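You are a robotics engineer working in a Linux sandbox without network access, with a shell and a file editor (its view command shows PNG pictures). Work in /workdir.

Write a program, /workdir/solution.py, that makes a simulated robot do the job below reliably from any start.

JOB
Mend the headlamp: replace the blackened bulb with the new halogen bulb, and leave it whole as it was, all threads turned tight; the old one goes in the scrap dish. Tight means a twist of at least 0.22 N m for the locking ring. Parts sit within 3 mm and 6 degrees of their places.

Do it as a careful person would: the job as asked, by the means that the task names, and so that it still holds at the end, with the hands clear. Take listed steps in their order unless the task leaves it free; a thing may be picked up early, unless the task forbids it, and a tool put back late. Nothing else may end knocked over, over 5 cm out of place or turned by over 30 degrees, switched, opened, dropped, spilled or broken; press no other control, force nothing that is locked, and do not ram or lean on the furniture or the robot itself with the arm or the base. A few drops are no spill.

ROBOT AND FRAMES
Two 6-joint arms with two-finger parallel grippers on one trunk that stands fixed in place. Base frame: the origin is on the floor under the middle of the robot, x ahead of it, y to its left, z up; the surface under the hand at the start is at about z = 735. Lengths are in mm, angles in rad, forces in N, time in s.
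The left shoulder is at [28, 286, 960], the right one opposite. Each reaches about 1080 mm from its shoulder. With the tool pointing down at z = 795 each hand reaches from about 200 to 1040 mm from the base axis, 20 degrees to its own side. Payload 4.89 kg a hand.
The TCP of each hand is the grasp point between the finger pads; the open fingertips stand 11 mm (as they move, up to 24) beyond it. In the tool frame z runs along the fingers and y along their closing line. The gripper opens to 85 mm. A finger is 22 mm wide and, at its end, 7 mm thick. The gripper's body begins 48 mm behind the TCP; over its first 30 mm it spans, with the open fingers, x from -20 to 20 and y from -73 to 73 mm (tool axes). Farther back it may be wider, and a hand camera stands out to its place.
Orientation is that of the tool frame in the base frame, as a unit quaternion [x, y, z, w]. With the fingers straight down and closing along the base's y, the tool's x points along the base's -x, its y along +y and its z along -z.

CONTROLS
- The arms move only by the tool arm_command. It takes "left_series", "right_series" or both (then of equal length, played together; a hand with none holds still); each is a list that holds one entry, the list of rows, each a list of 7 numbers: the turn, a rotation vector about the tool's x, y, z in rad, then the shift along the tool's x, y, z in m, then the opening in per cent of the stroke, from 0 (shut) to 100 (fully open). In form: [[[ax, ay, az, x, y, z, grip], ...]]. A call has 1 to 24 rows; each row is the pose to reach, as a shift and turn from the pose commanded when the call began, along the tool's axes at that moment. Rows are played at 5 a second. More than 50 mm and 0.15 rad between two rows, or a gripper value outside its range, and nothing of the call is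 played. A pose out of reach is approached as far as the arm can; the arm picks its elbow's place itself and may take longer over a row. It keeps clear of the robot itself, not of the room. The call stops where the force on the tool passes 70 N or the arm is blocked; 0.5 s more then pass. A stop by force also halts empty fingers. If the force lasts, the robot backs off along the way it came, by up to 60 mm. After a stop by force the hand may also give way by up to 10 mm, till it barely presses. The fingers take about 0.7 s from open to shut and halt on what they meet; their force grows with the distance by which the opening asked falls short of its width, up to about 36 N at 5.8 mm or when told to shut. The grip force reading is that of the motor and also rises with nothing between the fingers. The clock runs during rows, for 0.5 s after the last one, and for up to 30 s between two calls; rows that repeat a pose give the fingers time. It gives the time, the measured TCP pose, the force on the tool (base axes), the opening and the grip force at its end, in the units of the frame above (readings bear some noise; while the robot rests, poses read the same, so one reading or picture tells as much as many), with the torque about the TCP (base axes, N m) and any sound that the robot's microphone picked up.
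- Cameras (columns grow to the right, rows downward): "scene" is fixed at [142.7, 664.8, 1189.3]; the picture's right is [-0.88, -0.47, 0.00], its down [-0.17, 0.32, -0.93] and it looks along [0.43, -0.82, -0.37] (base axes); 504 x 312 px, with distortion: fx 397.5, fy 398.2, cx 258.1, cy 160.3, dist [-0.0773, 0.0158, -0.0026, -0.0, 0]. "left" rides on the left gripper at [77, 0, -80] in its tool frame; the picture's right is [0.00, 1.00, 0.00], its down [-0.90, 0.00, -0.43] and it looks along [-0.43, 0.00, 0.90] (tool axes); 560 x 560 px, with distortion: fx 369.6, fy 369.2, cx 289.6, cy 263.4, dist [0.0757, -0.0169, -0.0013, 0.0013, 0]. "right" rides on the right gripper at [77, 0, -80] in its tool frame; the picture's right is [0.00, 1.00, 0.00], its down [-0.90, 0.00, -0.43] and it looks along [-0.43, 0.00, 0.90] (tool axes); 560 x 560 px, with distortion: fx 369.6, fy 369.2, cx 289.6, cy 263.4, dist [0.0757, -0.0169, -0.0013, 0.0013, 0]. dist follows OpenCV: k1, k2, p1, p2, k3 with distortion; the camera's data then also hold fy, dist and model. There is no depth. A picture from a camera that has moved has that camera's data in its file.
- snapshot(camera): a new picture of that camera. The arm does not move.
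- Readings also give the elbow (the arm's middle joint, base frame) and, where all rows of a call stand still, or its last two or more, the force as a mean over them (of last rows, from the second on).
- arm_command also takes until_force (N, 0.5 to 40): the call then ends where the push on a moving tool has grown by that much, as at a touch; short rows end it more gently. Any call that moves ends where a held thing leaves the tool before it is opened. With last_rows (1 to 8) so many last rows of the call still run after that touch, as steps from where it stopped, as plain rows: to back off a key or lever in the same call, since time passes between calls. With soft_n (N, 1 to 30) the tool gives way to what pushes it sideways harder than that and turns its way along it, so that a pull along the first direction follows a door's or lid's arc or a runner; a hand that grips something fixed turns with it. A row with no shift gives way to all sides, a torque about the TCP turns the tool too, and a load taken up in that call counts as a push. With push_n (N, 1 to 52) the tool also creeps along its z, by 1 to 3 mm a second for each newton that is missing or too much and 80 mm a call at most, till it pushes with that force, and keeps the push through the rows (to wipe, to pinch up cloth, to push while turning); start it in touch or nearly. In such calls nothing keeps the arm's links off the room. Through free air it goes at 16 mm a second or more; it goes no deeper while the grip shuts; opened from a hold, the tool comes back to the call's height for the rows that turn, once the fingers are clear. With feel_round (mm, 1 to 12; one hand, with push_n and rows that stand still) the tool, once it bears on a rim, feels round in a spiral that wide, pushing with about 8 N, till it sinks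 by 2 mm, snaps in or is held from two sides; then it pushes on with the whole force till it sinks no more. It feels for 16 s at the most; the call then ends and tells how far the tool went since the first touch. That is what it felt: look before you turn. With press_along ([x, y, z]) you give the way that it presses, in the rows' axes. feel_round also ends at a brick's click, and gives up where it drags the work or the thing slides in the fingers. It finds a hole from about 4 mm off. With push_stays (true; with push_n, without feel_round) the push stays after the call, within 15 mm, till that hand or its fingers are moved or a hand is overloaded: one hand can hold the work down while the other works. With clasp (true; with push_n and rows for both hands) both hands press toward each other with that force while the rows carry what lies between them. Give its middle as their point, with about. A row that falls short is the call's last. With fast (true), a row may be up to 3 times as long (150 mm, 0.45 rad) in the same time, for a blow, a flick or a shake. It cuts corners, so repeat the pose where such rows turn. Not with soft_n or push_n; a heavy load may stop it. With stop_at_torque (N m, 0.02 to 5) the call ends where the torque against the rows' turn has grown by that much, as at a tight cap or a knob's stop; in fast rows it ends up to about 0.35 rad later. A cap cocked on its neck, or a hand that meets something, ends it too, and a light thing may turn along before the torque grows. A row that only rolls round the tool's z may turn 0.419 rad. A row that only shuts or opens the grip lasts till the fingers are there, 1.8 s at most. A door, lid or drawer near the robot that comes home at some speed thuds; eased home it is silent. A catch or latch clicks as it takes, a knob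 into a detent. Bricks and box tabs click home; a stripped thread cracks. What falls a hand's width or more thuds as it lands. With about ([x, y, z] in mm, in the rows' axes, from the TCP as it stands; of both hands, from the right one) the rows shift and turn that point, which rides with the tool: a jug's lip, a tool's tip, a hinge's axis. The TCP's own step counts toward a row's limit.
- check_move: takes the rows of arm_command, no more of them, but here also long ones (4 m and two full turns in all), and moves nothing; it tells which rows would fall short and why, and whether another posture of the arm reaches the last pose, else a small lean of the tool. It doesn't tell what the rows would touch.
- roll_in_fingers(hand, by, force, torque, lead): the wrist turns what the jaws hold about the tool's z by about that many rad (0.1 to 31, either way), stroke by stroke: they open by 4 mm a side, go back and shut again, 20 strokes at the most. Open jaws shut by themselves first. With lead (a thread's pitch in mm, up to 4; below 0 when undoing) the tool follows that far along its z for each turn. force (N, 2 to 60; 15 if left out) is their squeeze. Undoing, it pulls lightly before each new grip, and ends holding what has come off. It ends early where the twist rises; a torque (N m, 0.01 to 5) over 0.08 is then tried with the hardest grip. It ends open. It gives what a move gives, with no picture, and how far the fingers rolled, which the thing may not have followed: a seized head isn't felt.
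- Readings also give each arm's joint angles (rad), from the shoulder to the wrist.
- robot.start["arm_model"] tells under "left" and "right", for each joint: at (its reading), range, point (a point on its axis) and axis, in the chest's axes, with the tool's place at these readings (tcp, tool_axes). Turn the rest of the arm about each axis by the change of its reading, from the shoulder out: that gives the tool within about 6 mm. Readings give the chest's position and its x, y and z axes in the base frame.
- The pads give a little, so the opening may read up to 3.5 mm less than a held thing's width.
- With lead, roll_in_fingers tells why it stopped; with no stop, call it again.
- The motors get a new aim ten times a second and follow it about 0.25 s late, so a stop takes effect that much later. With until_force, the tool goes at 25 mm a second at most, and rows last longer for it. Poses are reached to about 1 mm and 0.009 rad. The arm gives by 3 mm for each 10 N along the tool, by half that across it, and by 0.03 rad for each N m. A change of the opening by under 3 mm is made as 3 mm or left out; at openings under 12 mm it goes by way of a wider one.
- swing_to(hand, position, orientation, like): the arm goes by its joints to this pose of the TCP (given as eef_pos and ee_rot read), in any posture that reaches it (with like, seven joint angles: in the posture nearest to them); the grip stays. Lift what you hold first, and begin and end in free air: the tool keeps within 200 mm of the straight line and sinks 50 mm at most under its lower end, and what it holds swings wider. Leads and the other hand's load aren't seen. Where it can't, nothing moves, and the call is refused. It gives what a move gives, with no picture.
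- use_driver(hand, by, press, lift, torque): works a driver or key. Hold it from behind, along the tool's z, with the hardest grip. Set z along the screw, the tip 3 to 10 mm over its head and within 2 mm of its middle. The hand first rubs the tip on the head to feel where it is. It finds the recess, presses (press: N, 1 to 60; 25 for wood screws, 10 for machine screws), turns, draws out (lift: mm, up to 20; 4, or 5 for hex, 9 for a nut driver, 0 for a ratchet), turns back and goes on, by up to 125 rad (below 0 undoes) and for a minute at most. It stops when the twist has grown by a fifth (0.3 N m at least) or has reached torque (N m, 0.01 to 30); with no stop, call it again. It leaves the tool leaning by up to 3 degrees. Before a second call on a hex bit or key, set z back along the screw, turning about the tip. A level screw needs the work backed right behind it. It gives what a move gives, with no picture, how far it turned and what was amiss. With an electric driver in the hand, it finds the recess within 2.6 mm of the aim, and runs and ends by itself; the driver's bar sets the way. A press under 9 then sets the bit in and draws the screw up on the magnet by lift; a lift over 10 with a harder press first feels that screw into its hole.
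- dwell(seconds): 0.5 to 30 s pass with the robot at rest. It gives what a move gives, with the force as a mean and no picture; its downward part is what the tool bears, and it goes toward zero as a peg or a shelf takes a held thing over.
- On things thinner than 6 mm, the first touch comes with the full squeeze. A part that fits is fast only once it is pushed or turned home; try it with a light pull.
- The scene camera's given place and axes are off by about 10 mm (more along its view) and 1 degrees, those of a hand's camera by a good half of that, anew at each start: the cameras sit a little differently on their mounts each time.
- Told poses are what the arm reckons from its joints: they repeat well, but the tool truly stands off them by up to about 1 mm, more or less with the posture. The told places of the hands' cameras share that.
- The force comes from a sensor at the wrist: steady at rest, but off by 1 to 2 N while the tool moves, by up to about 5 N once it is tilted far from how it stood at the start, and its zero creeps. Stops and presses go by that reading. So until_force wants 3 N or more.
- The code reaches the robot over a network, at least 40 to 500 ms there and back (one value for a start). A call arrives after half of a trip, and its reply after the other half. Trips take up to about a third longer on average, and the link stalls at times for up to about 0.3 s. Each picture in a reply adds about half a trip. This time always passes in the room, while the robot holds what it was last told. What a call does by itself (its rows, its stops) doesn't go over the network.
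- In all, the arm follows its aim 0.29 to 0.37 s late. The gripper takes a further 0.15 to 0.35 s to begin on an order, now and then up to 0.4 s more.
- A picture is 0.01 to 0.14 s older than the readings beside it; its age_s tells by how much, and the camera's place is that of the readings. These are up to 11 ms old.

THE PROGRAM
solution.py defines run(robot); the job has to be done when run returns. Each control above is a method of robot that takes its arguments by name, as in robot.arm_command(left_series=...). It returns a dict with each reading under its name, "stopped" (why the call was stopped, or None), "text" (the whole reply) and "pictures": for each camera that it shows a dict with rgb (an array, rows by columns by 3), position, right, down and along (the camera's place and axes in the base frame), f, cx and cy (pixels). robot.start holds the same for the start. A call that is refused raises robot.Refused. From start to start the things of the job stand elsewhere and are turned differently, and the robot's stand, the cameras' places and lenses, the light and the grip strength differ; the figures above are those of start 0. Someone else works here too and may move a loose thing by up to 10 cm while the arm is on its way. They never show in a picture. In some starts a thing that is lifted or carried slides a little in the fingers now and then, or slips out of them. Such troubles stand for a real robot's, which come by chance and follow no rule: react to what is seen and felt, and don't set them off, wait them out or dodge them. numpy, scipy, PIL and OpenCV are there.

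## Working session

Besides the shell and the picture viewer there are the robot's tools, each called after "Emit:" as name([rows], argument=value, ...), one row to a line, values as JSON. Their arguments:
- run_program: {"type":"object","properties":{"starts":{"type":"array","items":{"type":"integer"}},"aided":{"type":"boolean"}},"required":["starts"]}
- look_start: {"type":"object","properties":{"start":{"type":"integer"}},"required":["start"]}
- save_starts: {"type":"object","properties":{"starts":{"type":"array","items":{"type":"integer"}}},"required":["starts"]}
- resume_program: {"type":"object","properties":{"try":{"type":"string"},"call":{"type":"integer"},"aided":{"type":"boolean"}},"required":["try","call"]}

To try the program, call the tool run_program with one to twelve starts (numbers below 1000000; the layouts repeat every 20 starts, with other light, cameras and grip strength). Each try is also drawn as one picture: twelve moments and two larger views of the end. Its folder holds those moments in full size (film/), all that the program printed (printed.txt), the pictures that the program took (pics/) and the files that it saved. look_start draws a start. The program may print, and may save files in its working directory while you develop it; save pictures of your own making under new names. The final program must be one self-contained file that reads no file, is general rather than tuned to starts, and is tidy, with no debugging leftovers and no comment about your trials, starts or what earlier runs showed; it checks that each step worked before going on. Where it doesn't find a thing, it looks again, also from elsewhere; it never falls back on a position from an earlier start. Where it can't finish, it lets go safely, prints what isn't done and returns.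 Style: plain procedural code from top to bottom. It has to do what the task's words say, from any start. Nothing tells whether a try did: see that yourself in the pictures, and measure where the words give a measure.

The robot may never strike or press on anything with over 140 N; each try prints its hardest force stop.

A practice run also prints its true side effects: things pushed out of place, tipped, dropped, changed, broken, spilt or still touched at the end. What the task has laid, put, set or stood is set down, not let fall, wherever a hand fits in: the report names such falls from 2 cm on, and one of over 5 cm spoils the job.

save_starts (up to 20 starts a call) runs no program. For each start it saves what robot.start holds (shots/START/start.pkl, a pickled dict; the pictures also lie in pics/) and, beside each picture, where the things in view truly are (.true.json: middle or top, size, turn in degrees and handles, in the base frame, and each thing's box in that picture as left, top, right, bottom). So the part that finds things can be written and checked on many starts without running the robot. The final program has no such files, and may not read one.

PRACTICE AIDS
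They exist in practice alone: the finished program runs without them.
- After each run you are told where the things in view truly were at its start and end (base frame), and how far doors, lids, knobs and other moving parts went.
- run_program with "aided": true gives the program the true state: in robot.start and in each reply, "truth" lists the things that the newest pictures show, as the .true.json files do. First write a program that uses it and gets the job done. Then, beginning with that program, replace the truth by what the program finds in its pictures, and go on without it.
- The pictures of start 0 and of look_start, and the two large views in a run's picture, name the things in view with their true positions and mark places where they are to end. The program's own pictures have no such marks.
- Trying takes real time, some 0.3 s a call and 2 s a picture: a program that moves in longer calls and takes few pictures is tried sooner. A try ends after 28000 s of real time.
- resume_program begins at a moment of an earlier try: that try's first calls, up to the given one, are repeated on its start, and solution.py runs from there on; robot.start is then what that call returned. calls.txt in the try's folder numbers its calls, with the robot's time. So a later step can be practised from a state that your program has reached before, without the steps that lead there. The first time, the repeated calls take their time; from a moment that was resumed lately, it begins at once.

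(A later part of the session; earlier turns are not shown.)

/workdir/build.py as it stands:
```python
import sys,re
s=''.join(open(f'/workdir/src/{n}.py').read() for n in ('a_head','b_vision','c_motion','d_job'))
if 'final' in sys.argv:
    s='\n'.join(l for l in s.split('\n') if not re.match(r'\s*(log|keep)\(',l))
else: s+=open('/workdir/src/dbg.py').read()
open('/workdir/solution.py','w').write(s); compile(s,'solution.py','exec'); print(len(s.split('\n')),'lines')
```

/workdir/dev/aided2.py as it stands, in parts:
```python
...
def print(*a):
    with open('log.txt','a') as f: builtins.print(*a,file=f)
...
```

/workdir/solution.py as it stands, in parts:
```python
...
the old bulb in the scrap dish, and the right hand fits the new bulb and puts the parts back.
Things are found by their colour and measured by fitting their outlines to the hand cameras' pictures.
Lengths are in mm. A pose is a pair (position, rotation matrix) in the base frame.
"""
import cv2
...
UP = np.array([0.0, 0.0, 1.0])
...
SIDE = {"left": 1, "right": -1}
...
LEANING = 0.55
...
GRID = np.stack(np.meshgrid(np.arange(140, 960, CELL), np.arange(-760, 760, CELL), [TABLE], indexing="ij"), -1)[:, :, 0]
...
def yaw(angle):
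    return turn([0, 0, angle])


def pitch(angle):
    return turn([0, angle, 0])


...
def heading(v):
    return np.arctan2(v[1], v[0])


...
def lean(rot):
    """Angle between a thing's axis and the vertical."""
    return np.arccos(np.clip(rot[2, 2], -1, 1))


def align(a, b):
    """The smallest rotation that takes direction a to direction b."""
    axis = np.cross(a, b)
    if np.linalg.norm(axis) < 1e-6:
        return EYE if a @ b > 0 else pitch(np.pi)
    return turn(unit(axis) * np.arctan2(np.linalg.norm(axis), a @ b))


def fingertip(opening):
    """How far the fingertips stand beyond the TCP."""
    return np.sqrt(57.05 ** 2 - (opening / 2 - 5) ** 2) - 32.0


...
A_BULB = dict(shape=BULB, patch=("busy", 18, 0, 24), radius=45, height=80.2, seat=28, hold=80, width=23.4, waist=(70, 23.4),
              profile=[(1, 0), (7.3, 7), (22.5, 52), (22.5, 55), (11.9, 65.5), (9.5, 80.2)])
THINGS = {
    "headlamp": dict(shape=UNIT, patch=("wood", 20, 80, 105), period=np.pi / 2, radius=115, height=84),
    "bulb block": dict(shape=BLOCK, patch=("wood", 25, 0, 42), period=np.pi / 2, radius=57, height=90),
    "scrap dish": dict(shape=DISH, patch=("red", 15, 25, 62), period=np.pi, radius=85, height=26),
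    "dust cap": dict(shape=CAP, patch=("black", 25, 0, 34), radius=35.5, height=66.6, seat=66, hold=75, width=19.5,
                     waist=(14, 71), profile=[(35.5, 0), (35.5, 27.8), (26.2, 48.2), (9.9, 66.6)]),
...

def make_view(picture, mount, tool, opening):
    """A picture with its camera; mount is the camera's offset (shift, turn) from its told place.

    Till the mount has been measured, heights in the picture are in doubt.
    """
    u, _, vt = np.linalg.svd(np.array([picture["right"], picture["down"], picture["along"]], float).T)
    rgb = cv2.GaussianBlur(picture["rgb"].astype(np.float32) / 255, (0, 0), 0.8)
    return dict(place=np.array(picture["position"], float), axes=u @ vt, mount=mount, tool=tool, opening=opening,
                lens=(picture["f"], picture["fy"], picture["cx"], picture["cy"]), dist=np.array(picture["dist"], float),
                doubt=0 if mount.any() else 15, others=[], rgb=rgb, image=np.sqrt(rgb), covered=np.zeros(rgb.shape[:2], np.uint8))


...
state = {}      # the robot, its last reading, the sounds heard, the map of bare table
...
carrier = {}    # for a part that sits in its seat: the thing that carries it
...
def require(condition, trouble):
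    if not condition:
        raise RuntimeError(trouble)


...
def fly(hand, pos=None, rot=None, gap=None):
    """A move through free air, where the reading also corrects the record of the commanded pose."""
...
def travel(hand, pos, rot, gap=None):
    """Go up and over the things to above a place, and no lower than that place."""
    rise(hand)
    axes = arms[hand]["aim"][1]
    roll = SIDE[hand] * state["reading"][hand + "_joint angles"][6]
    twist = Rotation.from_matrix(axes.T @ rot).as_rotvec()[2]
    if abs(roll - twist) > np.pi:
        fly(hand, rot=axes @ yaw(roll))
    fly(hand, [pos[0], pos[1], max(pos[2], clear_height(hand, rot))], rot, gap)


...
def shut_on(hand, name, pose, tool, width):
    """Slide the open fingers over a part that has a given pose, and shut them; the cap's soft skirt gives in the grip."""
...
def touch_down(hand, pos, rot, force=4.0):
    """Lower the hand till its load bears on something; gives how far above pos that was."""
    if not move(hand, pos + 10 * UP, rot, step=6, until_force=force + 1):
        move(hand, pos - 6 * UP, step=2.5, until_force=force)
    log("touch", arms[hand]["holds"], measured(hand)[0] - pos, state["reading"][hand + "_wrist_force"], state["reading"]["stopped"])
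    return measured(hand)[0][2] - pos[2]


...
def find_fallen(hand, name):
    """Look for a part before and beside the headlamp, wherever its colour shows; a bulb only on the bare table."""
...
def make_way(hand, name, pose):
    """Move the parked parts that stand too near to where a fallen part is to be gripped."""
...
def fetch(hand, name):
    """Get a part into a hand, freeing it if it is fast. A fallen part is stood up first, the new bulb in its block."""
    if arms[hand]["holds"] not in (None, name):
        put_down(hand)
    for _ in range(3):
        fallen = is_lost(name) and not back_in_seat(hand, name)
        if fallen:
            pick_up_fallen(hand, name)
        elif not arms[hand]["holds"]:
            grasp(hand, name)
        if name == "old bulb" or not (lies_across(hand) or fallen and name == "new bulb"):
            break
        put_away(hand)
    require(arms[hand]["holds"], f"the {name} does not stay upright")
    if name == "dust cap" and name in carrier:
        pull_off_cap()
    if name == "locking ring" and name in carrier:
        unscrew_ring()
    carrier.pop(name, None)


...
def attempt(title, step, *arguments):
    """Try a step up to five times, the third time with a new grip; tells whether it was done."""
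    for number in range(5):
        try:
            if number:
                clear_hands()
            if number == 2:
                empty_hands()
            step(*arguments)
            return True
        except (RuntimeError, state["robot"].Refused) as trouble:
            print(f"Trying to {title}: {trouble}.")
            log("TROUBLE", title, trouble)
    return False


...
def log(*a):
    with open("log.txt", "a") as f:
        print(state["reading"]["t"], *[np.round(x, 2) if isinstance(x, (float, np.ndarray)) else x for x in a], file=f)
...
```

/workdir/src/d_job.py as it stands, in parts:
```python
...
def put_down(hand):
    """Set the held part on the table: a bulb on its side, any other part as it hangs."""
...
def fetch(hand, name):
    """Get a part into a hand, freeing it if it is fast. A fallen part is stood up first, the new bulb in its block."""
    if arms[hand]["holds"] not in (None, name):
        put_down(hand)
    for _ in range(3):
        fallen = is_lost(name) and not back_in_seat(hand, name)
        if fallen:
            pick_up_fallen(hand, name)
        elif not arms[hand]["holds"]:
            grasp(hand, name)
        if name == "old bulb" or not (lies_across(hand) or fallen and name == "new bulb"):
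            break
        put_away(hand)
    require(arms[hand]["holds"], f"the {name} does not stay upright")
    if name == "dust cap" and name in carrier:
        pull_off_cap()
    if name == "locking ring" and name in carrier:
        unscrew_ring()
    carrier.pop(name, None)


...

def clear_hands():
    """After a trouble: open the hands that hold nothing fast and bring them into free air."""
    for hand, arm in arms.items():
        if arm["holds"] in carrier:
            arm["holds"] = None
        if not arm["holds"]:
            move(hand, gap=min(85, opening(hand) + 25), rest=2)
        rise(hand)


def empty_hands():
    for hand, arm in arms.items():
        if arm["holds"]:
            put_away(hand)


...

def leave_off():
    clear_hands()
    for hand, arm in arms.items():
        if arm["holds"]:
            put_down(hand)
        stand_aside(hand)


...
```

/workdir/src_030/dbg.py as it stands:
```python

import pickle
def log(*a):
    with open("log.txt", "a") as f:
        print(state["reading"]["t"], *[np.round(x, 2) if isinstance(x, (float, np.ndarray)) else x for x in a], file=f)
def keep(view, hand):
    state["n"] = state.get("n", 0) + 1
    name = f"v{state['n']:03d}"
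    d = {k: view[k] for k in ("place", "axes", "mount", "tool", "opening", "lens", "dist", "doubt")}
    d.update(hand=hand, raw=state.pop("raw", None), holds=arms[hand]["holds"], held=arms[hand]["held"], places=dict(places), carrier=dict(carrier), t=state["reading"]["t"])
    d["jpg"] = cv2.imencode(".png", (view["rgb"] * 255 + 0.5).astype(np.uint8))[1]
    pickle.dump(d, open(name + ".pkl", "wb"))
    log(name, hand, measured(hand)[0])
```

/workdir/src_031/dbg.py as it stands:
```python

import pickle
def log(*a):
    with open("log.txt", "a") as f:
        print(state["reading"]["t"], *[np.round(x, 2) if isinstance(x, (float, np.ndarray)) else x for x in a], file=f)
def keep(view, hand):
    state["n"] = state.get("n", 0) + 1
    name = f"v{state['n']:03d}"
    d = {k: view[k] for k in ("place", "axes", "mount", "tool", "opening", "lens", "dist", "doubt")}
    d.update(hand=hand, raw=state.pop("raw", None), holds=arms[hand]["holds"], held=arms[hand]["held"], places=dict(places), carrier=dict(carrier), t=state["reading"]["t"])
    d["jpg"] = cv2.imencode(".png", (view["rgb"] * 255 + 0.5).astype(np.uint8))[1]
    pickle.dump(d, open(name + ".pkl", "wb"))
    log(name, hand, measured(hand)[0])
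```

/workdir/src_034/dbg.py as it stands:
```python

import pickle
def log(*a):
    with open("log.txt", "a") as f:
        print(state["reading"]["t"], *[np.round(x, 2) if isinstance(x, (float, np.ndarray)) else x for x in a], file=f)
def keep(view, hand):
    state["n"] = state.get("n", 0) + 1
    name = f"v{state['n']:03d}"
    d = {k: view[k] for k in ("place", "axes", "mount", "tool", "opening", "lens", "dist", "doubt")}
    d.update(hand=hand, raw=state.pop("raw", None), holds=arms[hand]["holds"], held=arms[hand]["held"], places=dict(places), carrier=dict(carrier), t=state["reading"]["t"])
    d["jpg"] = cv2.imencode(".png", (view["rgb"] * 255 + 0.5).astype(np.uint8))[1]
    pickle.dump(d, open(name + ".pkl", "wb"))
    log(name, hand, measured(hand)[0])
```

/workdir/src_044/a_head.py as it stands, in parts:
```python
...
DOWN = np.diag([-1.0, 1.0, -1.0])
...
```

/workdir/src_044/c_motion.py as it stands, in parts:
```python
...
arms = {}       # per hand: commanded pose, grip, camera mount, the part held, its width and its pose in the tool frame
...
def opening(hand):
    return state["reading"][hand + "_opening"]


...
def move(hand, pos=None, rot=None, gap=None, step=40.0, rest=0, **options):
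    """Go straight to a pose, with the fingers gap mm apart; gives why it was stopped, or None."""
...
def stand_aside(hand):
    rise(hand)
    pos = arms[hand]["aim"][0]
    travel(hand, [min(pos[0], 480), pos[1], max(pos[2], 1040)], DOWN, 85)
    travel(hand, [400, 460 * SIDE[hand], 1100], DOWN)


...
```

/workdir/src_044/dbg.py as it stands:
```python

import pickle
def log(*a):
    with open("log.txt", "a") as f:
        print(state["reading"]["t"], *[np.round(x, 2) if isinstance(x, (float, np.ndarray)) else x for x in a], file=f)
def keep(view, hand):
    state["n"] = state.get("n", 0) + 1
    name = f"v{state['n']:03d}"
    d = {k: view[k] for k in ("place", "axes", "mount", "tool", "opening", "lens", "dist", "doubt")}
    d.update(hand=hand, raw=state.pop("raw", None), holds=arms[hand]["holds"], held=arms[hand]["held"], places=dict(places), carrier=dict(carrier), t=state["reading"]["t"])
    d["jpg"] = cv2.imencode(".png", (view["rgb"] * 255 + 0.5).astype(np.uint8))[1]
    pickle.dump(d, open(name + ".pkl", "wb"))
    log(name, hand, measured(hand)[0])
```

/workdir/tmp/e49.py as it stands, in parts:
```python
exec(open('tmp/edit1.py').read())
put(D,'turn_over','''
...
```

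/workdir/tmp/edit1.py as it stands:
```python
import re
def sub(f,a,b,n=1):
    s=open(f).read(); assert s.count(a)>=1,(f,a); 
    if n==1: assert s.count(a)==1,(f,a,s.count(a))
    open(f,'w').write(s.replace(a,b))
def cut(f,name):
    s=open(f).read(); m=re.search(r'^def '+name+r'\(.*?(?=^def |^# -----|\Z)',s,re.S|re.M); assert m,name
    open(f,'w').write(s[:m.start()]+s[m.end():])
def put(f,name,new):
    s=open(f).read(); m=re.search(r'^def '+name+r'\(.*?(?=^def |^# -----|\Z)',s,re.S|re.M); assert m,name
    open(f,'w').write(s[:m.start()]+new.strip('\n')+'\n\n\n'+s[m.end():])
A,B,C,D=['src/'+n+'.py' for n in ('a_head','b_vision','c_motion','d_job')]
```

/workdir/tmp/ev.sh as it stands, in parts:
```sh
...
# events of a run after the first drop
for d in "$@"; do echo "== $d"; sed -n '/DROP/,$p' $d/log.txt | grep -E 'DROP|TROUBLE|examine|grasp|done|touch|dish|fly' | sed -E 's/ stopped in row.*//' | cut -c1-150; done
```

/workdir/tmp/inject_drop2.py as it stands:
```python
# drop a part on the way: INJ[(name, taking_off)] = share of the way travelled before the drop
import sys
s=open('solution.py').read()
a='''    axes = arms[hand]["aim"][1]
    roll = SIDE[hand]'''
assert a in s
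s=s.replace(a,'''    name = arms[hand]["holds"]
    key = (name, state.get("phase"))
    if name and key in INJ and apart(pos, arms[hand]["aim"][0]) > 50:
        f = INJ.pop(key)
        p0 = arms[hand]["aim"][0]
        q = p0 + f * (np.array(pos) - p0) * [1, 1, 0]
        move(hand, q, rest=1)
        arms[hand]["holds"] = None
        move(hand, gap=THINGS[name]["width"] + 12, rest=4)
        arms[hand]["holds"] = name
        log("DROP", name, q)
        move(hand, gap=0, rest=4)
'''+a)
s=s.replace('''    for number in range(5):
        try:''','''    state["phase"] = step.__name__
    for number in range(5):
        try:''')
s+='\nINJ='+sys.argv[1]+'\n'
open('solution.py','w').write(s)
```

```bash
cd /workdir && d=$(ls -d runs/* | tail -1); echo $d; grep -vE ' v[0-9]+ |track headlamp' $d/log.txt | sed -E 's/ stopped in row.*//' | cut -c1-170 | head -24
```

```text
runs/048_start4
752.5 track dust cap 0.32 [415.    15.34 800.99] 0.0
770.5 examine dust cap 0.64 [ 312. -184.  760.] [ 318.62 -166.78  779.69] 113.44 1.12
789.4 grasp dust cap 32.4 [-0.22  0.01  0.16] [-0.9, 0.3, 5.5]
811.1 grasp dust cap 19.2 [0.11 0.43 0.14] [-12.6, -18.1, 12.3]
814.2 over right [0.431, 0.239, 0.0, 1.986, 3.072, 1.087, -0.394] [4.0, 3.4, -1.2]
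824.6 over left [0.005, 0.314, 0.0, 1.415, 1.089, 0.763, -0.792] [-1.6, 0.0, -2.4]
835.0 in hand dust cap 0.07 [11.99 -7.74 20.59] [2.99 0.32]
843.8 touch dust cap [ 0.02  0.22 -5.43] [0.7, -1.0, -0.2] None
843.8 TROUBLE press on the dust cap the dust cap did not come to rest where it should
851.4 track dust cap 0.1 [520.88  42.69 735.  ] 66.85
854.0 fly right 8.44 [ 400.  130. 1150.] [ 407.7  126.9 1151.5] [0.796, 0.342, 0.0, 1.147, 1.491, 1.569, 0.785]
855.2 fly right 8.7 [ 400.  130. 1150.] [ 407.7  126.9 1152.6] [0.794, 0.342, 0.0, 1.143, 1.489, 1.567, 0.784]
855.2 search dust cap 0.31 [715.61  22.25 735.  ]
858.3 search dust cap 0.49 [ 682.84 -122.29  735.  ]
861.5 search dust cap 0.43 [ 707.79 -120.85  735.  ]
864.4 search dust cap 0.41 [ 700.64 -109.85  735.  ]
867.6 search dust cap 0.47 [ 690.46 -118.37  735.  ]
870.4 search dust cap 0.4 [ 451.05 -236.63  735.  ]
870.4 TROUBLE press on the dust cap the dust cap is nowhere to be seen
875.6 in hand dust cap 0.11 [ 4.53 -7.6  21.17] [-13.69   0.2 ]
885.5 touch dust cap [ 0.32  0.32 -5.53] [0.7, -0.8, 0.1] None
885.5 TROUBLE press on the dust cap the dust cap did not come to rest where it should
892.8 track dust cap 0.34 [415.25  15.52 800.99] 0.0
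902.9 fly right 75.57 [ 300.    155.27 1150.  ] [ 300.1   79.7 1149.2] [0.878, 0.108, 0.0, 1.44, 1.548, 1.571, 0.876]
```

```bash
cd /workdir && cat > tmp/e50.py <<'EOF'
exec(open('tmp/edit1.py').read())
sub(C,'max(pos[2], 1040)], DOWN, 85)','max(pos[2], 1040)], DOWN, None if arms[hand]["holds"] else 85)')
sub(D,'''    if arms[hand]["holds"] not in (None, name):
        put_down(hand)
''','''    for other, arm in arms.items():
        if arm["holds"] and (other, arm["holds"]) != (hand, name):
            put_down(other)
            stand_aside(other)
''')
put(D,'clear_hands','''
def clear_hands():
    """After a trouble: open the hands that hold nothing loose, and take both out of the way."""
    for hand, arm in arms.items():
        if arm["holds"] in carrier:
            arm["holds"] = None
        if not arm["holds"]:
            move(hand, gap=min(85, opening(hand) + 25), rest=2)
        stand_aside(hand)
''')
put(D,'empty_hands','''
def empty_hands(put):
    for hand, arm in arms.items():
        if arm["holds"]:
            put(hand)
            stand_aside(hand)
''')
sub(D,'''                empty_hands()
''','''                empty_hands(put_away)
''')
put(D,'leave_off','''
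def leave_off():
    clear_hands()
    empty_hands(put_down)
''')
EOF
python3 tmp/e50.py && python3 tmp/resume.py runs/036_start6 287.4 2 "locking ring" | tail -1 | cut -c1-50
```

```text
(no output)
```

Emit:
resume_program(try="036_start6", call=100)

```text
start 6: the program ran to its end; ended at 433 s after 61 calls; force stops 0; side effects: none; picture: runs/049_start6/film.png
truly, at the start (base frame, mm): 
truly, at the end (base frame, mm): 
The headlamp is mended.
```

```bash
cd /workdir && d=$(ls -d runs/* | tail -1); echo $d; grep -vE ' v[0-9]+ |track headlamp' $d/log.txt | sed -E 's/ stopped in row.*//' | cut -c1-170 | head -24; python3 tmp/resume.py runs/039_start4 751.0 8 "dust cap" | tail -1 | cut -c1-50
```

```text
runs/049_start6
296.6 track locking ring 0.47 [513.99 -85.08 806.99] 0.0
314.7 examine locking ring 0.75 [428.  76. 760.] [430.36  75.73 767.17] 179.0 -0.82
330.3 grasp locking ring 60.8 [-0.13 -0.35 -0.68] [-0.5, -0.5, 0.4]
348.4 grasp locking ring 44.8 [ 0.   -0.11 -0.79] [-1.2, 2.7, -0.7]
350.4 over right [0.349, 0.555, 0.0, 2.065, 4.182, 0.869, -0.005] [0.8, 0.9, 2.0]
359.5 over left [-0.04, 0.583, 0.0, 1.339, 0.354, 0.545, -1.585] [-1.4, 2.4, -1.3]
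371.3 in hand locking ring 0.71 [-1.83 -0.35 17.9 ] [-0.08 -0.22]
380.2 touch locking ring [-0.14  0.09  1.  ] [0.0, 0.2, 0.7]
384.1 track locking ring 0.88 [347.31 -15.66 735.  ] 91.42
394.5 track locking ring 0.85 [346.93 -15.71 735.  ] 91.42
397.0 track locking ring 0.86 [347.28 -15.91 735.  ] 91.42
403.5 grasp locking ring 44.8 [0.12 0.31 0.2 ] [-0.3, -0.4, 0.5]
406.9 in hand locking ring 0.65 [-0.09 -0.12 18.2 ] [-0.04  0.13]
415.6 touch locking ring [ 0.1  -0.07  0.  ] [-0.4, 0.2, 0.7]
419.6 track locking ring 0.85 [347.48 -16.56 735.  ] 91.3
419.6 ===== done unscrew the locking ring
```

Emit:
resume_program(try="039_start4", call=307)

```text
start 4: the program ran to its end; ended at 900 s after 67 calls; force stops 0; side effects: none; picture: runs/050_start4/film.png
truly, at the start (base frame, mm): 
truly, at the end (base frame, mm): headlamp unit middle [415.0, 15.0, 777.0], turned -90.0 degrees; halogen bulb middle [415.0, 16.0, 803.0], turned -91.0 degrees; pressure collar middle [414.0, 15.0, 826.0], turned -85.0 degrees; locking ring middle [415.0, 15.0, 823.0], turned 72.0 degrees; rubber dust cap middle [415.0, 15.0, 835.0], turned 117.0 degrees; blackened bulb middle [519.0, 310.0, 755.0], turned 167.0 degrees; scrap dish top [514.0, 291.0, 739.0], turned -92.0 degrees; scrap dish middle [514.0, 291.0, 748.0], turned -92.0 degrees; bulb block middle [457.0, -232.0, 764.0], turned -64.0 degrees; teal work t-shirt middle [704.0, 446.0, 778.0], its own corners (two of the hem, then the upper outer ends) [[579.0, 445.0, 744.0], [727.0, 459.0, 742.0], [613.0, 332.0, 737.0], [622.0, 507.0, 736.0]], the middle of its top edge [841.0, 415.0, 742.0], 14% lying open
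The headlamp is mended.
```

```bash
cd /workdir && d=$(ls -d runs/* | tail -1); echo $d; grep -vE ' v[0-9]+ |track headlamp' $d/log.txt | sed -E 's/ stopped in row.*//' | cut -c1-170 | head -24
```

```text
runs/050_start4
752.5 track dust cap 0.32 [415.08  15.29 801.  ] -0.0
770.4 examine dust cap 0.73 [ 312. -184.  760.] [ 318.42 -166.48  780.57] 113.9 1.93
788.3 grasp dust cap 32.4 [-0.11 -0.07  0.29] [0.3, 1.3, 6.8]
808.7 grasp dust cap 19.2 [-0.25  0.03 -0.38] [-8.7, -10.4, 7.0]
812.0 over right [0.433, 0.227, 0.0, 1.997, 3.081, 1.094, -0.391] [2.7, 1.0, 0.9]
820.7 over left [-0.002, 0.321, 0.0, 1.41, 1.075, 0.757, -0.813] [-1.5, -0.3, -2.3]
830.9 in hand dust cap 0.84 [-0.26  0.77 16.57] [-0.83 -3.71]
839.8 touch dust cap [0.5  0.3  0.72] [0.5, -0.8, -0.1]
843.8 track dust cap 0.86 [352.29 184.05 735.  ] 94.05
853.9 track dust cap 0.9 [352.23 184.19 735.  ] 94.05
855.9 track dust cap 0.9 [352.12 184.46 735.  ] 94.05
863.1 grasp dust cap 19.6 [-0.52 -0.56 -0.2 ] [-0.1, -0.7, 1.6]
867.4 in hand dust cap 0.78 [-0.1  0.2 17.8] [-0.24  0.23]
870.8 in hand dust cap 0.72 [-0.34  0.07 17.8 ] [-0.21  0.24]
875.3 touch dust cap [0.03 0.28 1.2 ] [0.1, 0.0, 1.8]
877.8 press 18 [414.8  15.4 876.8] None
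880.2 press 30 [414.7  14.9 876. ] snap
884.2 fly right 11.84 [414.7  14.9 915.6] [414.2  15.7 903.8] [0.648, 0.288, 0.0, 1.887, 2.182, 1.571, 0.644]
887.8 track dust cap 0.92 [414.84  15.11 801.11] -0.0
887.8 ===== done press on the dust cap
```

```bash
cd /workdir && rm -rf src_044 && cp -r src src_050 && cat > tmp/inject_low.py <<'EOF'
# LOW[(name, phase)] = (height, sideways) drop just before a touch-down; LIFT[...] = the same just after the pick
import sys
s=open('solution.py').read()
a='''    if not move(hand, pos + 10 * UP, rot, step=6, until_force=force + 1):'''
assert a in s
s=s.replace(a,'''    key = (arms[hand]["holds"], state.get("phase"))
    if key in LOW:
        h, side = LOW.pop(key)
        move(hand, pos + (h + 3) * UP, rot, rest=1)
        drop(hand, pos + h * UP + [0, side, 0])
'''+a)
a='''    carrier.pop(name, None)
'''
assert a in s
s=s.replace(a,a+'''    if (name, state.get("phase")) in LIFT:
        h, side = LIFT.pop((name, state["phase"]))
        p = arms[hand]["aim"][0] + h * UP
        move(hand, p)
        drop(hand, p + [0, side, 0])
''')
s=s.replace('''    for number in range(5):
        try:''','''    state["phase"] = step.__name__
    for number in range(5):
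        try:''')
s+='''
def drop(hand, pos):
    name = arms[hand]["holds"]
    move(hand, pos, rest=1)
    arms[hand]["holds"] = None
    move(hand, gap=THINGS[name]["width"] + 14, rest=4)
    move(hand, arms[hand]["aim"][0] + 45 * UP, rest=1)
    arms[hand]["holds"] = name
    log("DROP", name)
    move(hand, gap=0, rest=4)
LOW='''+sys.argv[1]+'\nLIFT='+sys.argv[2]+'\n'
open('solution.py','w').write(s)
EOF
python3 build.py && python3 tmp/inject_low.py '{("old bulb","scrap_old_bulb"):(22,0),("new bulb","put_on"):(22,2),("pressure collar","put_on"):(22,3),("locking ring","put_on"):(22,3),("dust cap","put_on"):(22,3)}' '{("locking ring","take_off"):(20,2),("pressure collar","take_off"):(25,2),("old bulb","scrap_old_bulb"):(25,1),("new bulb","put_on"):(25,1)}'
```

```text
1272 lines
```

Emit:
run_program(starts=[2,6,13])

```text
start 2: the program ran to its end; ended at 831 s after 432 calls; force stops 0; side effects: none; picture: runs/051_start2/film.png
truly, at the start (base frame, mm): headlamp unit middle [515.0, 15.0, 777.0], turned -90.0 degrees; halogen bulb middle [545.0, -187.0, 785.0], turned -72.0 degrees; rubber dust cap middle [515.0, 15.0, 835.0], turned -90.0 degrees; scrap dish top [582.0, 280.0, 739.0], turned -90.0 degrees; bulb block middle [544.0, -188.0, 764.0], turned -72.0 degrees; scrap dish middle [582.0, 280.0, 748.0], turned -90.0 degrees; teal work t-shirt middle [803.0, 446.0, 778.0], its own corners (two of the hem, then the upper outer ends) [[679.0, 446.0, 744.0], [827.0, 459.0, 742.0], [713.0, 332.0, 737.0], [722.0, 507.0, 736.0]], the middle of its top edge [941.0, 415.0, 742.0], 14% lying open; headlamp leaflet middle [827.0, 16.0, 868.0], turned -98.0 degrees
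truly, at the end (base frame, mm): headlamp unit middle [515.0, 15.0, 777.0], turned -90.0 degrees; rubber dust cap middle [515.0, 15.0, 835.0], turned -90.0 degrees; blackened bulb middle [568.0, 260.0, 755.0], turned -44.0 degrees; scrap dish top [581.0, 280.0, 739.0], turned -90.0 degrees; scrap dish middle [581.0, 280.0, 748.0], turned -90.0 degrees
Trying to unscrew the locking ring: the locking ring slipped out of the fingers.
Trying to take off the pressure collar: the pressure collar slipped out of the fingers.
Trying to put the old bulb in the scrap dish: the old bulb slipped out of the fingers.
Trying to put the old bulb in the scrap dish: the old bulb slipped out of the fingers.
Trying to fit the new bulb: the new bulb slipped out of the fingers.
Trying to fit the new bulb: the new bulb slipped out of the fingers.
Trying to fit the pressure collar: the pressure collar slipped out of the fingers.
Trying to screw the locking ring tight: the locking ring slipped out of the fingers.
Trying to press on the dust cap: the dust cap slipped out of the fingers.
The headlamp is mended.

start 6: the program ran to its end; ended at 974 s after 423 calls; force stops 0; side effects: none; picture: runs/051_start6/film.png
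truly, at the start (base frame, mm): 
truly, at the end (base frame, mm): headlamp unit middle [513.0, -86.0, 777.0], turned -90.0 degrees; rubber dust cap middle [513.0, -86.0, 835.0], turned -90.0 degrees; blackened bulb middle [606.0, 153.0, 755.0], turned 27.0 degrees; scrap dish top [613.0, 185.0, 739.0], turned -96.0 degrees; bulb block middle [569.0, -310.0, 764.0], turned -71.0 degrees
Trying to unscrew the locking ring: the locking ring slipped out of the fingers.
Trying to take off the pressure collar: the pressure collar slipped out of the fingers.
Trying to put the old bulb in the scrap dish: the old bulb slipped out of the fingers.
Trying to put the old bulb in the scrap dish: the old bulb slipped out of the fingers.
Trying to fit the new bulb: the new bulb slipped out of the fingers.
Trying to fit the new bulb: the new bulb slipped out of the fingers.
Trying to fit the pressure collar: the pressure collar slipped out of the fingers.
Trying to screw the locking ring tight: the locking ring slipped out of the fingers.
Trying to press on the dust cap: the dust cap slipped out of the fingers.
The headlamp is mended.

start 13: the program ran to its end; ended at 936 s after 425 calls; force stops 0; side effects: none; picture: runs/051_start13/film.png
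truly, at the start (base frame, mm): 
truly, at the end (base frame, mm): headlamp unit middle [514.0, 14.0, 777.0], turned -90.0 degrees; pressure collar middle [513.0, 14.0, 826.0], turned -103.0 degrees; rubber dust cap middle [514.0, 14.0, 835.0], turned -92.0 degrees; blackened bulb middle [563.0, 306.0, 755.0], turned -27.0 degrees; scrap dish top [585.0, 306.0, 739.0], turned -96.0 degrees; bulb block middle [578.0, -262.0, 764.0], turned -74.0 degrees; scrap dish middle [585.0, 306.0, 748.0], turned -96.0 degrees
Trying to unscrew the locking ring: the locking ring slipped out of the fingers.
Trying to take off the pressure collar: the pressure collar slipped out of the fingers.
Trying to put the old bulb in the scrap dish: the old bulb slipped out of the fingers.
Trying to put the old bulb in the scrap dish: the old bulb slipped out of the fingers.
Trying to fit the new bulb: the new bulb slipped out of the fingers.
Trying to fit the new bulb: the new bulb slipped out of the fingers.
Trying to fit the pressure collar: the pressure collar slipped out of the fingers.
Trying to screw the locking ring tight: the locking ring slipped out of the fingers.
Trying to press on the dust cap: the dust cap slipped out of the fingers.
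The headlamp is mended.
```

```bash
cd /workdir && for d in runs/051_*; do echo == $d; sed -n '/done put the old/,$p' $d/log.txt | grep -E 'DROP|examine|touch|roll|press |felt|track new bulb' | sed -E 's/ stopped in row.*//' | cut -c1-140; done | head -90
```

```text
== runs/051_start13
480.5 track new bulb 0.72 [ 577.57 -262.14  744.62] 15.48
482.9 track new bulb 0.75 [ 577.69 -262.18  744.63] 15.49
495.6 DROP new bulb
511.9 track new bulb 0.77 [ 577.74 -261.73  744.6 ] 9.99
514.5 track new bulb 0.72 [ 577.72 -261.42  744.6 ] 10.99
517.0 track new bulb 0.74 [ 577.96 -261.59  744.62] 10.13
540.5 DROP new bulb
561.9 track new bulb 0.78 [513.28  14.36 763.06] 5.86
564.4 track new bulb 0.78 [513.3   14.44 763.04] 4.71
566.9 track new bulb 0.84 [513.64  14.28 763.04] 5.91
585.7 touch new bulb [ 1.02  0.27 -0.16] [-0.4, 0.3, 1.0]
591.4 track new bulb 0.8 [512.87  13.88 763.05] 0.11
616.8 DROP pressure collar
656.9 touch pressure collar [ 0.24  0.18 -0.19] [-0.1, 0.6, 1.3]
688.9 DROP locking ring
724.1 examine locking ring 0.77 [520.  20. 820.] [512.89  14.56 820.34] 21.94 73.91
747.3 touch locking ring [0.2  0.16 1.76] [-0.6, -0.5, 1.2]
826.0 roll the twist at the wrist rose to the torque asked for 15.88 [513.1  13.5 851.4] 67.0 [-0.13, -0.08, 0.0] None
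857.0 DROP dust cap
859.6 TROUBLE press on the dust cap the dust cap slipped out of the fingers
892.3 examine dust cap 0.78 [524.  20. 805.] [512.99  12.23 811.34] 5.87 72.74
914.7 touch dust cap [0.1  0.27 2.48] [-0.3, 0.2, 1.0]
917.1 press 18 [513.3  13.9 877.2] snap
924.0 ===== done press on the dust cap
== runs/051_start2
428.2 track new bulb 0.82 [ 545.69 -187.77  744.57] 17.26
429.9 track new bulb 0.83 [ 545.85 -187.86  744.58] 17.37
440.8 DROP new bulb
455.9 track new bulb 0.81 [ 544.91 -187.6   744.55] 7.92
457.8 track new bulb 0.8 [ 545.14 -187.35  744.55] 7.92
459.7 track new bulb 0.81 [ 544.78 -187.42  744.5 ] 8.11
478.6 DROP new bulb
494.1 track new bulb 0.06 [ 546.27 -187.89  744.71] -0.0
497.3 track new bulb 0.82 [515.7   15.74 762.93] 9.99
499.2 track new bulb 0.82 [515.67  15.62 762.93] 8.13
501.1 track new bulb 0.84 [515.7   15.42 762.96] 8.17
517.1 touch new bulb [ 0.79  0.69 -0.13] [0.2, -0.2, 0.7]
521.4 track new bulb 0.84 [515.81  15.28 762.94] -0.03
542.1 DROP pressure collar
574.6 touch pressure collar [ 0.7  -0.15 -0.06] [0.3, 0.2, 0.3]
600.5 DROP locking ring
631.1 examine locking ring 0.76 [524.  24. 820.] [515.44  16.29 820.66] 25.26 72.54
651.0 touch locking ring [-0.15  0.27  1.07] [0.1, -0.4, 1.0]
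728.6 roll the twist at the wrist rose to the torque asked for 15.9 [515.3  15.  850.6] 67.0 [0.02, 0.05, -0.03] None
754.4 DROP dust cap
756.6 TROUBLE press on the dust cap the dust cap slipped out of the fingers
787.4 touch None [-0.41 -0.2   0.41] [-0.2, 0.2, 1.6]
809.8 touch dust cap [ 0.17 -0.41  0.28] [-0.2, -0.3, 1.1]
811.9 press 18 [516.7  14.9 876. ] None
814.0 press 30 [516.3  15.3 875.1] snap
820.5 ===== done press on the dust cap
== runs/051_start6
493.5 track new bulb 0.78 [ 569.25 -310.32  744.61] 18.69
496.1 track new bulb 0.77 [ 569.25 -310.41  744.62] 18.68
509.6 DROP new bulb
525.9 track new bulb 0.8 [ 568.9  -309.63  744.6 ] 11.08
528.9 track new bulb 0.83 [ 568.99 -309.57  744.58] 11.16
531.6 track new bulb 0.83 [ 569.06 -309.39  744.62] 11.3
555.1 DROP new bulb
572.5 track new bulb 0.03 [ 569.23 -310.29  744.7 ] 0.0
576.7 track new bulb 0.89 [511.93 -85.4  762.96] 0.1
579.4 track new bulb 0.87 [511.95 -85.42 762.98] 0.1
582.2 track new bulb 0.9 [511.94 -85.16 762.98] 0.03
602.2 touch new bulb [ 0.35 -0.28  0.6 ] [-0.8, -0.8, 0.2]
608.0 track new bulb 0.83 [512.56 -85.86 763.01] 0.02
635.9 DROP pressure collar
675.8 touch pressure collar [ 0.21 -0.19 -0.02] [-0.8, -0.7, 0.6]
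709.0 DROP locking ring
744.8 examine locking ring 0.74 [520. -76. 820.] [512.93 -84.17 820.57] 24.86 72.66
769.2 touch locking ring [0.25 0.21 0.91] [-0.9, -0.7, 0.9]
847.8 roll the twist at the wrist rose to the torque asked for 15.78 [512.8 -85.8 851.3] 66.4 [0.12, -0.08, 0.0] None
881.0 DROP dust cap
883.4 TROUBLE press on the dust cap the dust cap slipped out of the fingers
920.7 touch None [-0.59  0.12  0.11] [0.8, -0.3, 1.4]
948.9 touch dust cap [ 0.19 -0.11  1.07] [-0.5, -0.7, 1.1]
951.3 press 18 [513.3 -85.5 876.4] None
953.8 press 30 [512.8 -85.4 875.6] snap
961.4 ===== done press on the dust cap
```

```bash
cd /workdir && rm -rf src_050 && cp -r src src_051 && python3 build.py final && cat > tmp/lint.py <<'EOF'
import ast,re,builtins
s=open('solution.py').read(); t=ast.parse(s)
names=[n.id for n in ast.walk(t) if isinstance(n,ast.Name) and isinstance(n.ctx,ast.Load)]
top=[n.name for n in t.body if isinstance(n,ast.FunctionDef)]+[x.id for n in t.body if isinstance(n,ast.Assign) for x in ast.walk(n.targets[0]) if isinstance(x,ast.Name)]
print('unused top:',[n for n in top if n not in names]); print('dups',[n for n in set(top) if top.count(n)>1])
for f in t.body:
    if isinstance(f,ast.FunctionDef):
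        st={n.id for n in ast.walk(f) if isinstance(n,ast.Name) and isinstance(n.ctx,ast.Store)}|{a.arg for n in ast.walk(f) if isinstance(n,ast.arguments) for a in n.args+[x for x in (n.vararg,n.kwarg) if x]}|{n.name for n in ast.walk(f) if isinstance(n,(ast.FunctionDef,ast.ExceptHandler)) and n is not f}
        ld={n.id for n in ast.walk(f) if isinstance(n,ast.Name) and isinstance(n.ctx,ast.Load)}
        if st-ld-{'_',None}: print(f.name,'unused',st-ld-{'_'})
        u=ld-st-set(top)-set(dir(builtins))-{'np','cv2','Rotation'}
        if u: print(f.name,'undefined',u)
        if st&set(top): print(f.name,'shadows',st&set(top))
print('long',[(i+1,len(l)) for i,l in enumerate(s.split('\n')) if len(l)>130])
print(re.findall(r'open\(|pickle|truth|log\(|keep\(',s))
EOF
python3 tmp/lint.py; sed -n '/^def room_for/,/^def hold_board/p' solution.py
```

```text
1241 lines
unused top: ['run']
dups []
fingertip shadows {'opening'}
make_view shadows {'opening'}
travel shadows {'roll'}
long [(828, 139)]
['log(']
def room_for(name):
    """For each place on the table, how far the bare table reaches all round it."""
    room = cv2.distanceTransform(cv2.medianBlur(state["bare"].astype(np.uint8), 3), cv2.DIST_L2, 5) * CELL
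    for middle, radius in neighbours(name):
        room = np.minimum(room, np.linalg.norm((GRID - middle)[..., :2], axis=2) - radius)
    return room


def free_spot(name, near, wanted):
    """A place for a part near a point, and rather before than behind it, if possible with the room wanted."""
    room, x = room_for(name), GRID[..., 0]
    cost = np.linalg.norm(GRID - near, axis=2) + 8 * np.maximum(wanted - room, 0) + 3 * np.maximum(290 - x, 0) + np.maximum(x - near[0], 0)
    best = np.unravel_index(cost.argmin(), cost.shape)
    require(room[best] > THINGS[name]["radius"] + 5, f"there is no room on the table for the {name}")
    return GRID[best]


def let_go_at(hand, spot, rests):
    """Release a part if it rests on the spot, or else count that spot as taken."""
    if not rests:
        state["bare"] &= np.linalg.norm(GRID - spot, axis=2) > 30
        raise RuntimeError(f"the {arms[hand]['holds']} did not come to rest where it should")
    release(hand)


def park(hand):
    """Stand the held part on a free part of the table."""
    name = arms[hand]["holds"]
    spot = free_spot(name, places["headlamp"][0], 65)
    travel(hand, *upright(hand, spot))
    look(hand)
    let_go_at(hand, spot, abs(touch_down(hand, *upright(hand, spot))) < 4)
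    rise(hand)
    require(track(look(hand), name), f"the {name} does not stand where it was put")


def red_floor(view):
    """The share of the scrap dish's floor that shows red in a picture; a bulb covers a tenth of it."""
    pos, rot = places["scrap dish"]
    floor = np.stack(np.meshgrid(np.arange(-46, 47), np.arange(-56, 57), [10]), -1)[:, :, 0] @ rot.T + pos
    red = sample(colour_masks(view)["red"].astype(np.float32), project(view, floor))[..., 0]
    return np.average(red, weights=in_sight(view, floor) + 1e-6)


def tilt_over(hand, spot, tilt):
    """Hold the part over a spot with the wrist leaning to the left; gives the picture from there."""
    for angle in np.radians([115, 100, 85, 70, 130]):
        level, tool = yaw(angle) @ DOWN, yaw(angle) @ pitch(tilt) @ DOWN
        pos = spot - load_underside(hand, tool)
        if within_reach(hand, (arms[hand]["aim"][0], level), (pos + 90 * UP, tool), (pos - 8 * UP, tool)):
            fly(hand, rot=level)
            fly(hand, pos + 70 * UP, tool)
            return look(hand)
    raise RuntimeError(f"the place for the {arms[hand]['holds']} is out of reach")


def feel_in(hand):
    """Feel round for the hole under a part that has come to bear on its rim."""
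    move(hand, rest=3, push_n=8, feel_round=3, press_along=downward(hand))


def lay_down(hand, spot):
    """Lower the held part onto the spot below it as it hangs, and let it settle."""
    name, tool = arms[hand]["holds"], arms[hand]["aim"][1]
    pos = spot - load_underside(hand, tool)
    if 5 < touch_down(hand, pos, tool, 3) < 20 and name == "new bulb":
        feel_in(hand)
    gap = measured(hand)[0][2] - pos[2]
    let_go_at(hand, spot, gap < 7 and (gap > -3.5 or lies_across(hand)))
    del places[name]
    fly(hand, arms[hand]["aim"][0] + 100 * UP)
    fly(hand, spot + [-40, 0, 210], align(tool[:, 2], -UP) @ tool, 85)


def put_down(hand):
    """Set the held part on the table: a bulb on its side, any other part as it hangs."""
    name = arms[hand]["holds"]
    if THINGS[name] is A_BULB or lies_across(hand):
        spot = free_spot(name, places["headlamp"][0] - [120, 100, 0], 120)
        travel(hand, spot + [-40, 0, 210], DOWN)
        tilt_over(hand, spot, 0.0 if lies_across(hand) else 0.9)
        lay_down(hand, spot)
    else:
        park(hand)


def put_away(hand):
    """Lay the old bulb in the dish, stand the new one in its block, and set any other part on the table."""
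    name = arms[hand]["holds"]
    if name == "old bulb":
        look_at(hand, "scrap dish")
        spot = places["scrap dish"][0] + 4 * UP
        require(red_floor(tilt_over(hand, spot, 0.0 if lies_across(hand) else 0.9)) > 0.8, "the scrap dish has moved")
        lay_down(hand, spot)
    elif name == "new bulb" and slant(hand) < 1.05:
        look_at(hand, "bulb block")
        spot = places["bulb block"][0] + BULB_IN_BLOCK * UP
        tilt_over(hand, spot, slant(hand))
        lay_down(hand, spot)
        carrier[name] = "bulb block"
    elif name != "new bulb" and hand == "right" and lies_across(hand):
        turn_over()
    else:
        put_down(hand)


# ---------------------------------------------------------------- picking up what has slipped out

def back_in_seat(hand, name):
    """Whether a part has dropped straight into a seat; it then counts as sitting there."""
    for base in ["bulb block"] * (name == "new bulb") + ["headlamp"]:
        travel(hand, places[base][0] + (seat_height(name, base) + THINGS[name]["hold"] + 55) * UP, DOWN, 85)
        carrier[name] = base
        if track(look(hand), name):
            return True
        del carrier[name]
    return False


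def examine(hand, name, middle):
    """Fit a part to two close pictures of a point; gives the pose and its match."""
    others = [(full_shape(other), places[other]) for other in places if other not in carrier and other != name
              and apart(places[other][0], middle) < THINGS[other]["radius"] + 40]
    views = []
    for side in (-50, 50):
        travel(hand, middle + [0, side, 110], DOWN, 85)
        views.append({**look(hand), "others": others})
    pose, score = fit_any_way(views, THINGS[name], middle)
    return pose, score


def find_fallen(hand, name):
    """Look for a part before and beside the headlamp, wherever its colour shows; a bulb only on the bare table."""
    thing, lamp, views = THINGS[name], places["headlamp"][0], []
    for side in (200, 0, -200):
        travel(hand, [max(lamp[0] - 130, 300), lamp[1] + SIDE[hand] * (side + 60), 1150], DOWN, 85)
        views.append(look(hand))
    region = (abs(GRID[..., 1] - lamp[1]) < 400) & (GRID[..., 0] > 220) & (GRID[..., 0] < lamp[0] + 130)
    if thing is A_BULB:
        for view in views:
            for other in parked():
                cover(view, THINGS[other], places[other])
        middles = sightings(views, thing["patch"], [18], region & (room_for(name) > 8))
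    else:
        middles = sightings(views, thing["patch"], range(10, 120, 15), region)
    best = (None, 0.0)
    for middle in middles[:4]:
        best = max(best, examine(hand, name, middle), key=lambda found: found[1])
        if best[1] > SEEN:
            break
    require(best[1] > 0.36, f"the {name} is nowhere to be seen")
    return best[0]


def make_way(hand, name, pose):
    """Move the parked parts that stand too near to where a fallen part is to be gripped."""
    crowding = [other for other in parked() if apart(places[other][0], pose[0]) < 85]
    places[name] = pose
    try:
        for other in crowding:
            grasp(hand, other)
            park(hand)
    finally:
        del places[name]


def pick_up_fallen(hand, name):
    """Take a part along its axis if it only leans, else across it from above; the new bulb half way between, given room."""
    thing = THINGS[name]
    foot, rot = find_fallen(hand, name)
    if lean(rot) <= LEANING:
        tool, width = align(UP, rot[:, 2]) @ DOWN, thing["width"]
        pos = foot + thing["hold"] * rot[:, 2]
    else:
        height, width = thing["waist"]
        tool = yaw(heading(rot[:, 2]) if lean(rot) < 3 else 0) @ DOWN
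        if thing is A_BULB:
            tool = yaw(heading(-rot[:, 2])) @ pitch(-0.45 if name == "new bulb" and not state["cramped"] else 0) @ DOWN
        pos = foot + height * rot[:, 2] - (fingertip(width) - 8) * tool[:, 2]
    make_way(hand, name, (pos, rot))
    state["cramped"] = not state["cramped"]
    travel(hand, pos - 50 * tool[:, 2], tool, width + 22)
    require(not move(hand, pos - 28 * tool[:, 2], step=6, until_force=6), f"the hand met something over the {name}")
    shut_on(hand, name, (foot, rot), (pos, tool), width)
    state["cramped"] = False


def turn_over():
    """Pass a part that lies across the right hand to the left one, which takes it by its top and stands it up."""
    name, facing = arms["right"]["holds"], yaw(1.05)
    travel("right", [530, 60, 1080], facing @ DOWN)
    fly("right", rot=facing @ pitch(-slant("right") / 2) @ DOWN)
    foot, rot = held_pose("right")
    pos, tool = foot + THINGS[name]["hold"] * rot[:, 2], align(UP, rot[:, 2]) @ facing @ yaw(-np.pi / 2) @ DOWN
    try:
        fly("left", pos - 110 * tool[:, 2], tool)
        shut_on("left", name, (foot, rot), (pos, tool), THINGS[name]["width"])
        release("right")
    finally:
        for hand in ("right", "left"):
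            move(hand, arms[hand]["aim"][0] - 80 * arms[hand]["aim"][1][:, 2])
            stand_aside(hand)
    park("left")
    stand_aside("left")


# ---------------------------------------------------------------- taking the headlamp apart

def hold_board():
```

```bash
cd /workdir && cat > tmp/e51.py <<'EOF'
exec(open('tmp/edit1.py').read())
sub(D,'''    cost = np.linalg.norm(GRID - near, axis=2) + 8 * np.maximum(wanted - room, 0) + 3 * np.maximum(290 - x, 0) + np.maximum(x - near[0], 0)
''','''    cost = np.linalg.norm(GRID - near, axis=2) + 8 * np.maximum(wanted - room, 0)
    cost += 3 * np.maximum(290 - x, 0) + np.maximum(x - near[0], 0)
''')
sub(A,'''def fingertip(opening):
    """How far the fingertips stand beyond the TCP."""
    return np.sqrt(57.05 ** 2 - (opening / 2 - 5) ** 2) - 32.0''','''def fingertip(gap):
    """How far the fingertips stand beyond the TCP at a given opening."""
    return np.sqrt(57.05 ** 2 - (gap / 2 - 5) ** 2) - 32.0''')
sub(B,'def make_view(picture, mount, tool, opening):','def make_view(picture, mount, tool, gap):')
sub(B,'tool=tool, opening=opening,','tool=tool, opening=gap,')
sub(C,'''    roll = SIDE[hand] * state["reading"][hand + "_joint angles"][6]''','''    wound = SIDE[hand] * state["reading"][hand + "_joint angles"][6]''')
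sub(C,'''    if abs(roll - twist) > np.pi:
        fly(hand, rot=axes @ yaw(roll))''','''    if abs(wound - twist) > np.pi:
        fly(hand, rot=axes @ yaw(wound))''')
sub(C,'''"""Go up and over the things to above a place, and no lower than that place."""''','''"""Go up and over the things to above a place, unwinding the wrist if the short way round is barred."""''')
put(D,'pick_up_fallen','''
def fallen_grip(name, foot, rot):
    """Tool pose and width for taking a part along its axis if it only leans, else across it."""
    thing, axis = THINGS[name], rot[:, 2]
    if lean(rot) <= LEANING:
        return (foot + thing["hold"] * axis, align(UP, axis) @ DOWN), thing["width"]
    if thing is A_BULB:
        tool = yaw(heading(-axis)) @ pitch(-0.45 if name == "new bulb" and not state["cramped"] else 0) @ DOWN
    else:
        tool = yaw(heading(axis) if lean(rot) < 3 else 0) @ DOWN
    height, width = thing["waist"]
    return (foot + height * axis - (fingertip(width) - 8) * tool[:, 2], tool), width


def pick_up_fallen(hand, name):
    """Find a fallen part and take it. Where a tilted hand has found no room, the next try comes straight down."""
    pose = find_fallen(hand, name)
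    (pos, tool), width = fallen_grip(name, *pose)
    make_way(hand, name, (pos, pose[1]))
    state["cramped"] = not state["cramped"]
    travel(hand, pos - 50 * tool[:, 2], tool, width + 22)
    require(not move(hand, pos - 28 * tool[:, 2], step=6, until_force=6), f"the hand met something over the {name}")
    shut_on(hand, name, pose, (pos, tool), width)
    state["cramped"] = False
''')
sub(D,'''        except (RuntimeError, state["robot"].Refused) as trouble:''','''        except Exception as trouble:''')
sub(A,'''Things are found by their colour and measured by fitting their outlines to the hand cameras' pictures.
''','''Things are found by their colour and measured by fitting their outlines to the hand cameras' pictures.
A step that goes wrong is tried again; a part that has slipped out is looked for and picked up.
''')
EOF
python3 tmp/e51.py && sed -i 's/    roll = SIDE\[hand\]/    wound = SIDE[hand]/' tmp/inject_drop2.py && python3 build.py final && python3 tmp/lint.py; sed -n '/^def fetch/,/^def take_off/p;/^def survey/,$p' solution.py; python3 build.py
```

```text
1247 lines
unused top: ['run']
dups []
long []
['log(']
def fetch(hand, name):
    """Get a part into a hand, freeing it if it is fast. A fallen part is stood up first, the new bulb in its block."""
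    for other, arm in arms.items():
        if arm["holds"] and (other, arm["holds"]) != (hand, name):
            put_down(other)
            stand_aside(other)
    for _ in range(3):
        fallen = is_lost(name) and not back_in_seat(hand, name)
        if fallen:
            pick_up_fallen(hand, name)
        elif not arms[hand]["holds"]:
            grasp(hand, name)
        if name == "old bulb" or not (lies_across(hand) or fallen and name == "new bulb"):
            break
        put_away(hand)
    require(arms[hand]["holds"], f"the {name} does not stay upright")
    if name == "dust cap" and name in carrier:
        pull_off_cap()
    if name == "locking ring" and name in carrier:
        unscrew_ring()
    carrier.pop(name, None)


def take_off(name):
def survey():
    for hand, other, name in (("left", "right", "scrap dish"), ("right", "left", "bulb block")):
        stand_aside(other)
        calibrate(hand)
        search(hand, name)


def clear_hands():
    """After a trouble: open the hands that hold nothing loose, and take both out of the way."""
    for hand, arm in arms.items():
        if arm["holds"] in carrier:
            arm["holds"] = None
        if not arm["holds"]:
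            move(hand, gap=min(85, opening(hand) + 25), rest=2)
        stand_aside(hand)


def empty_hands(put):
    for hand, arm in arms.items():
        if arm["holds"]:
            put(hand)
            stand_aside(hand)


def attempt(title, step, *arguments):
    """Try a step up to five times, the third time with a new grip; tells whether it was done."""
    for number in range(5):
        try:
            if number:
                clear_hands()
            if number == 2:
                empty_hands(put_away)
            step(*arguments)
            return True
        except Exception as trouble:
            print(f"Trying to {title}: {trouble}.")
    return False


def leave_off():
    clear_hands()
    empty_hands(put_down)


def run(robot):
    begin(robot)
    steps = [("find the things", survey),
             ("take off the dust cap", take_off, "dust cap"),
             ("unscrew the locking ring", take_off, "locking ring"),
             ("take off the pressure collar", take_off, "pressure collar"),
             ("put the old bulb in the scrap dish", scrap_old_bulb),
             ("fit the new bulb", put_on, "new bulb"),
             ("fit the pressure collar", put_on, "pressure collar"),
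             ("screw the locking ring tight", put_on, "locking ring"),
             ("press on the dust cap", put_on, "dust cap")]
    while steps and attempt(*steps[0]):
        del steps[0]
    attempt("take the hands away", leave_off)
    print("Not done: " + "; ".join(step[0] for step in steps) + "." if steps else "The headlamp is mended.")
1278 lines
```

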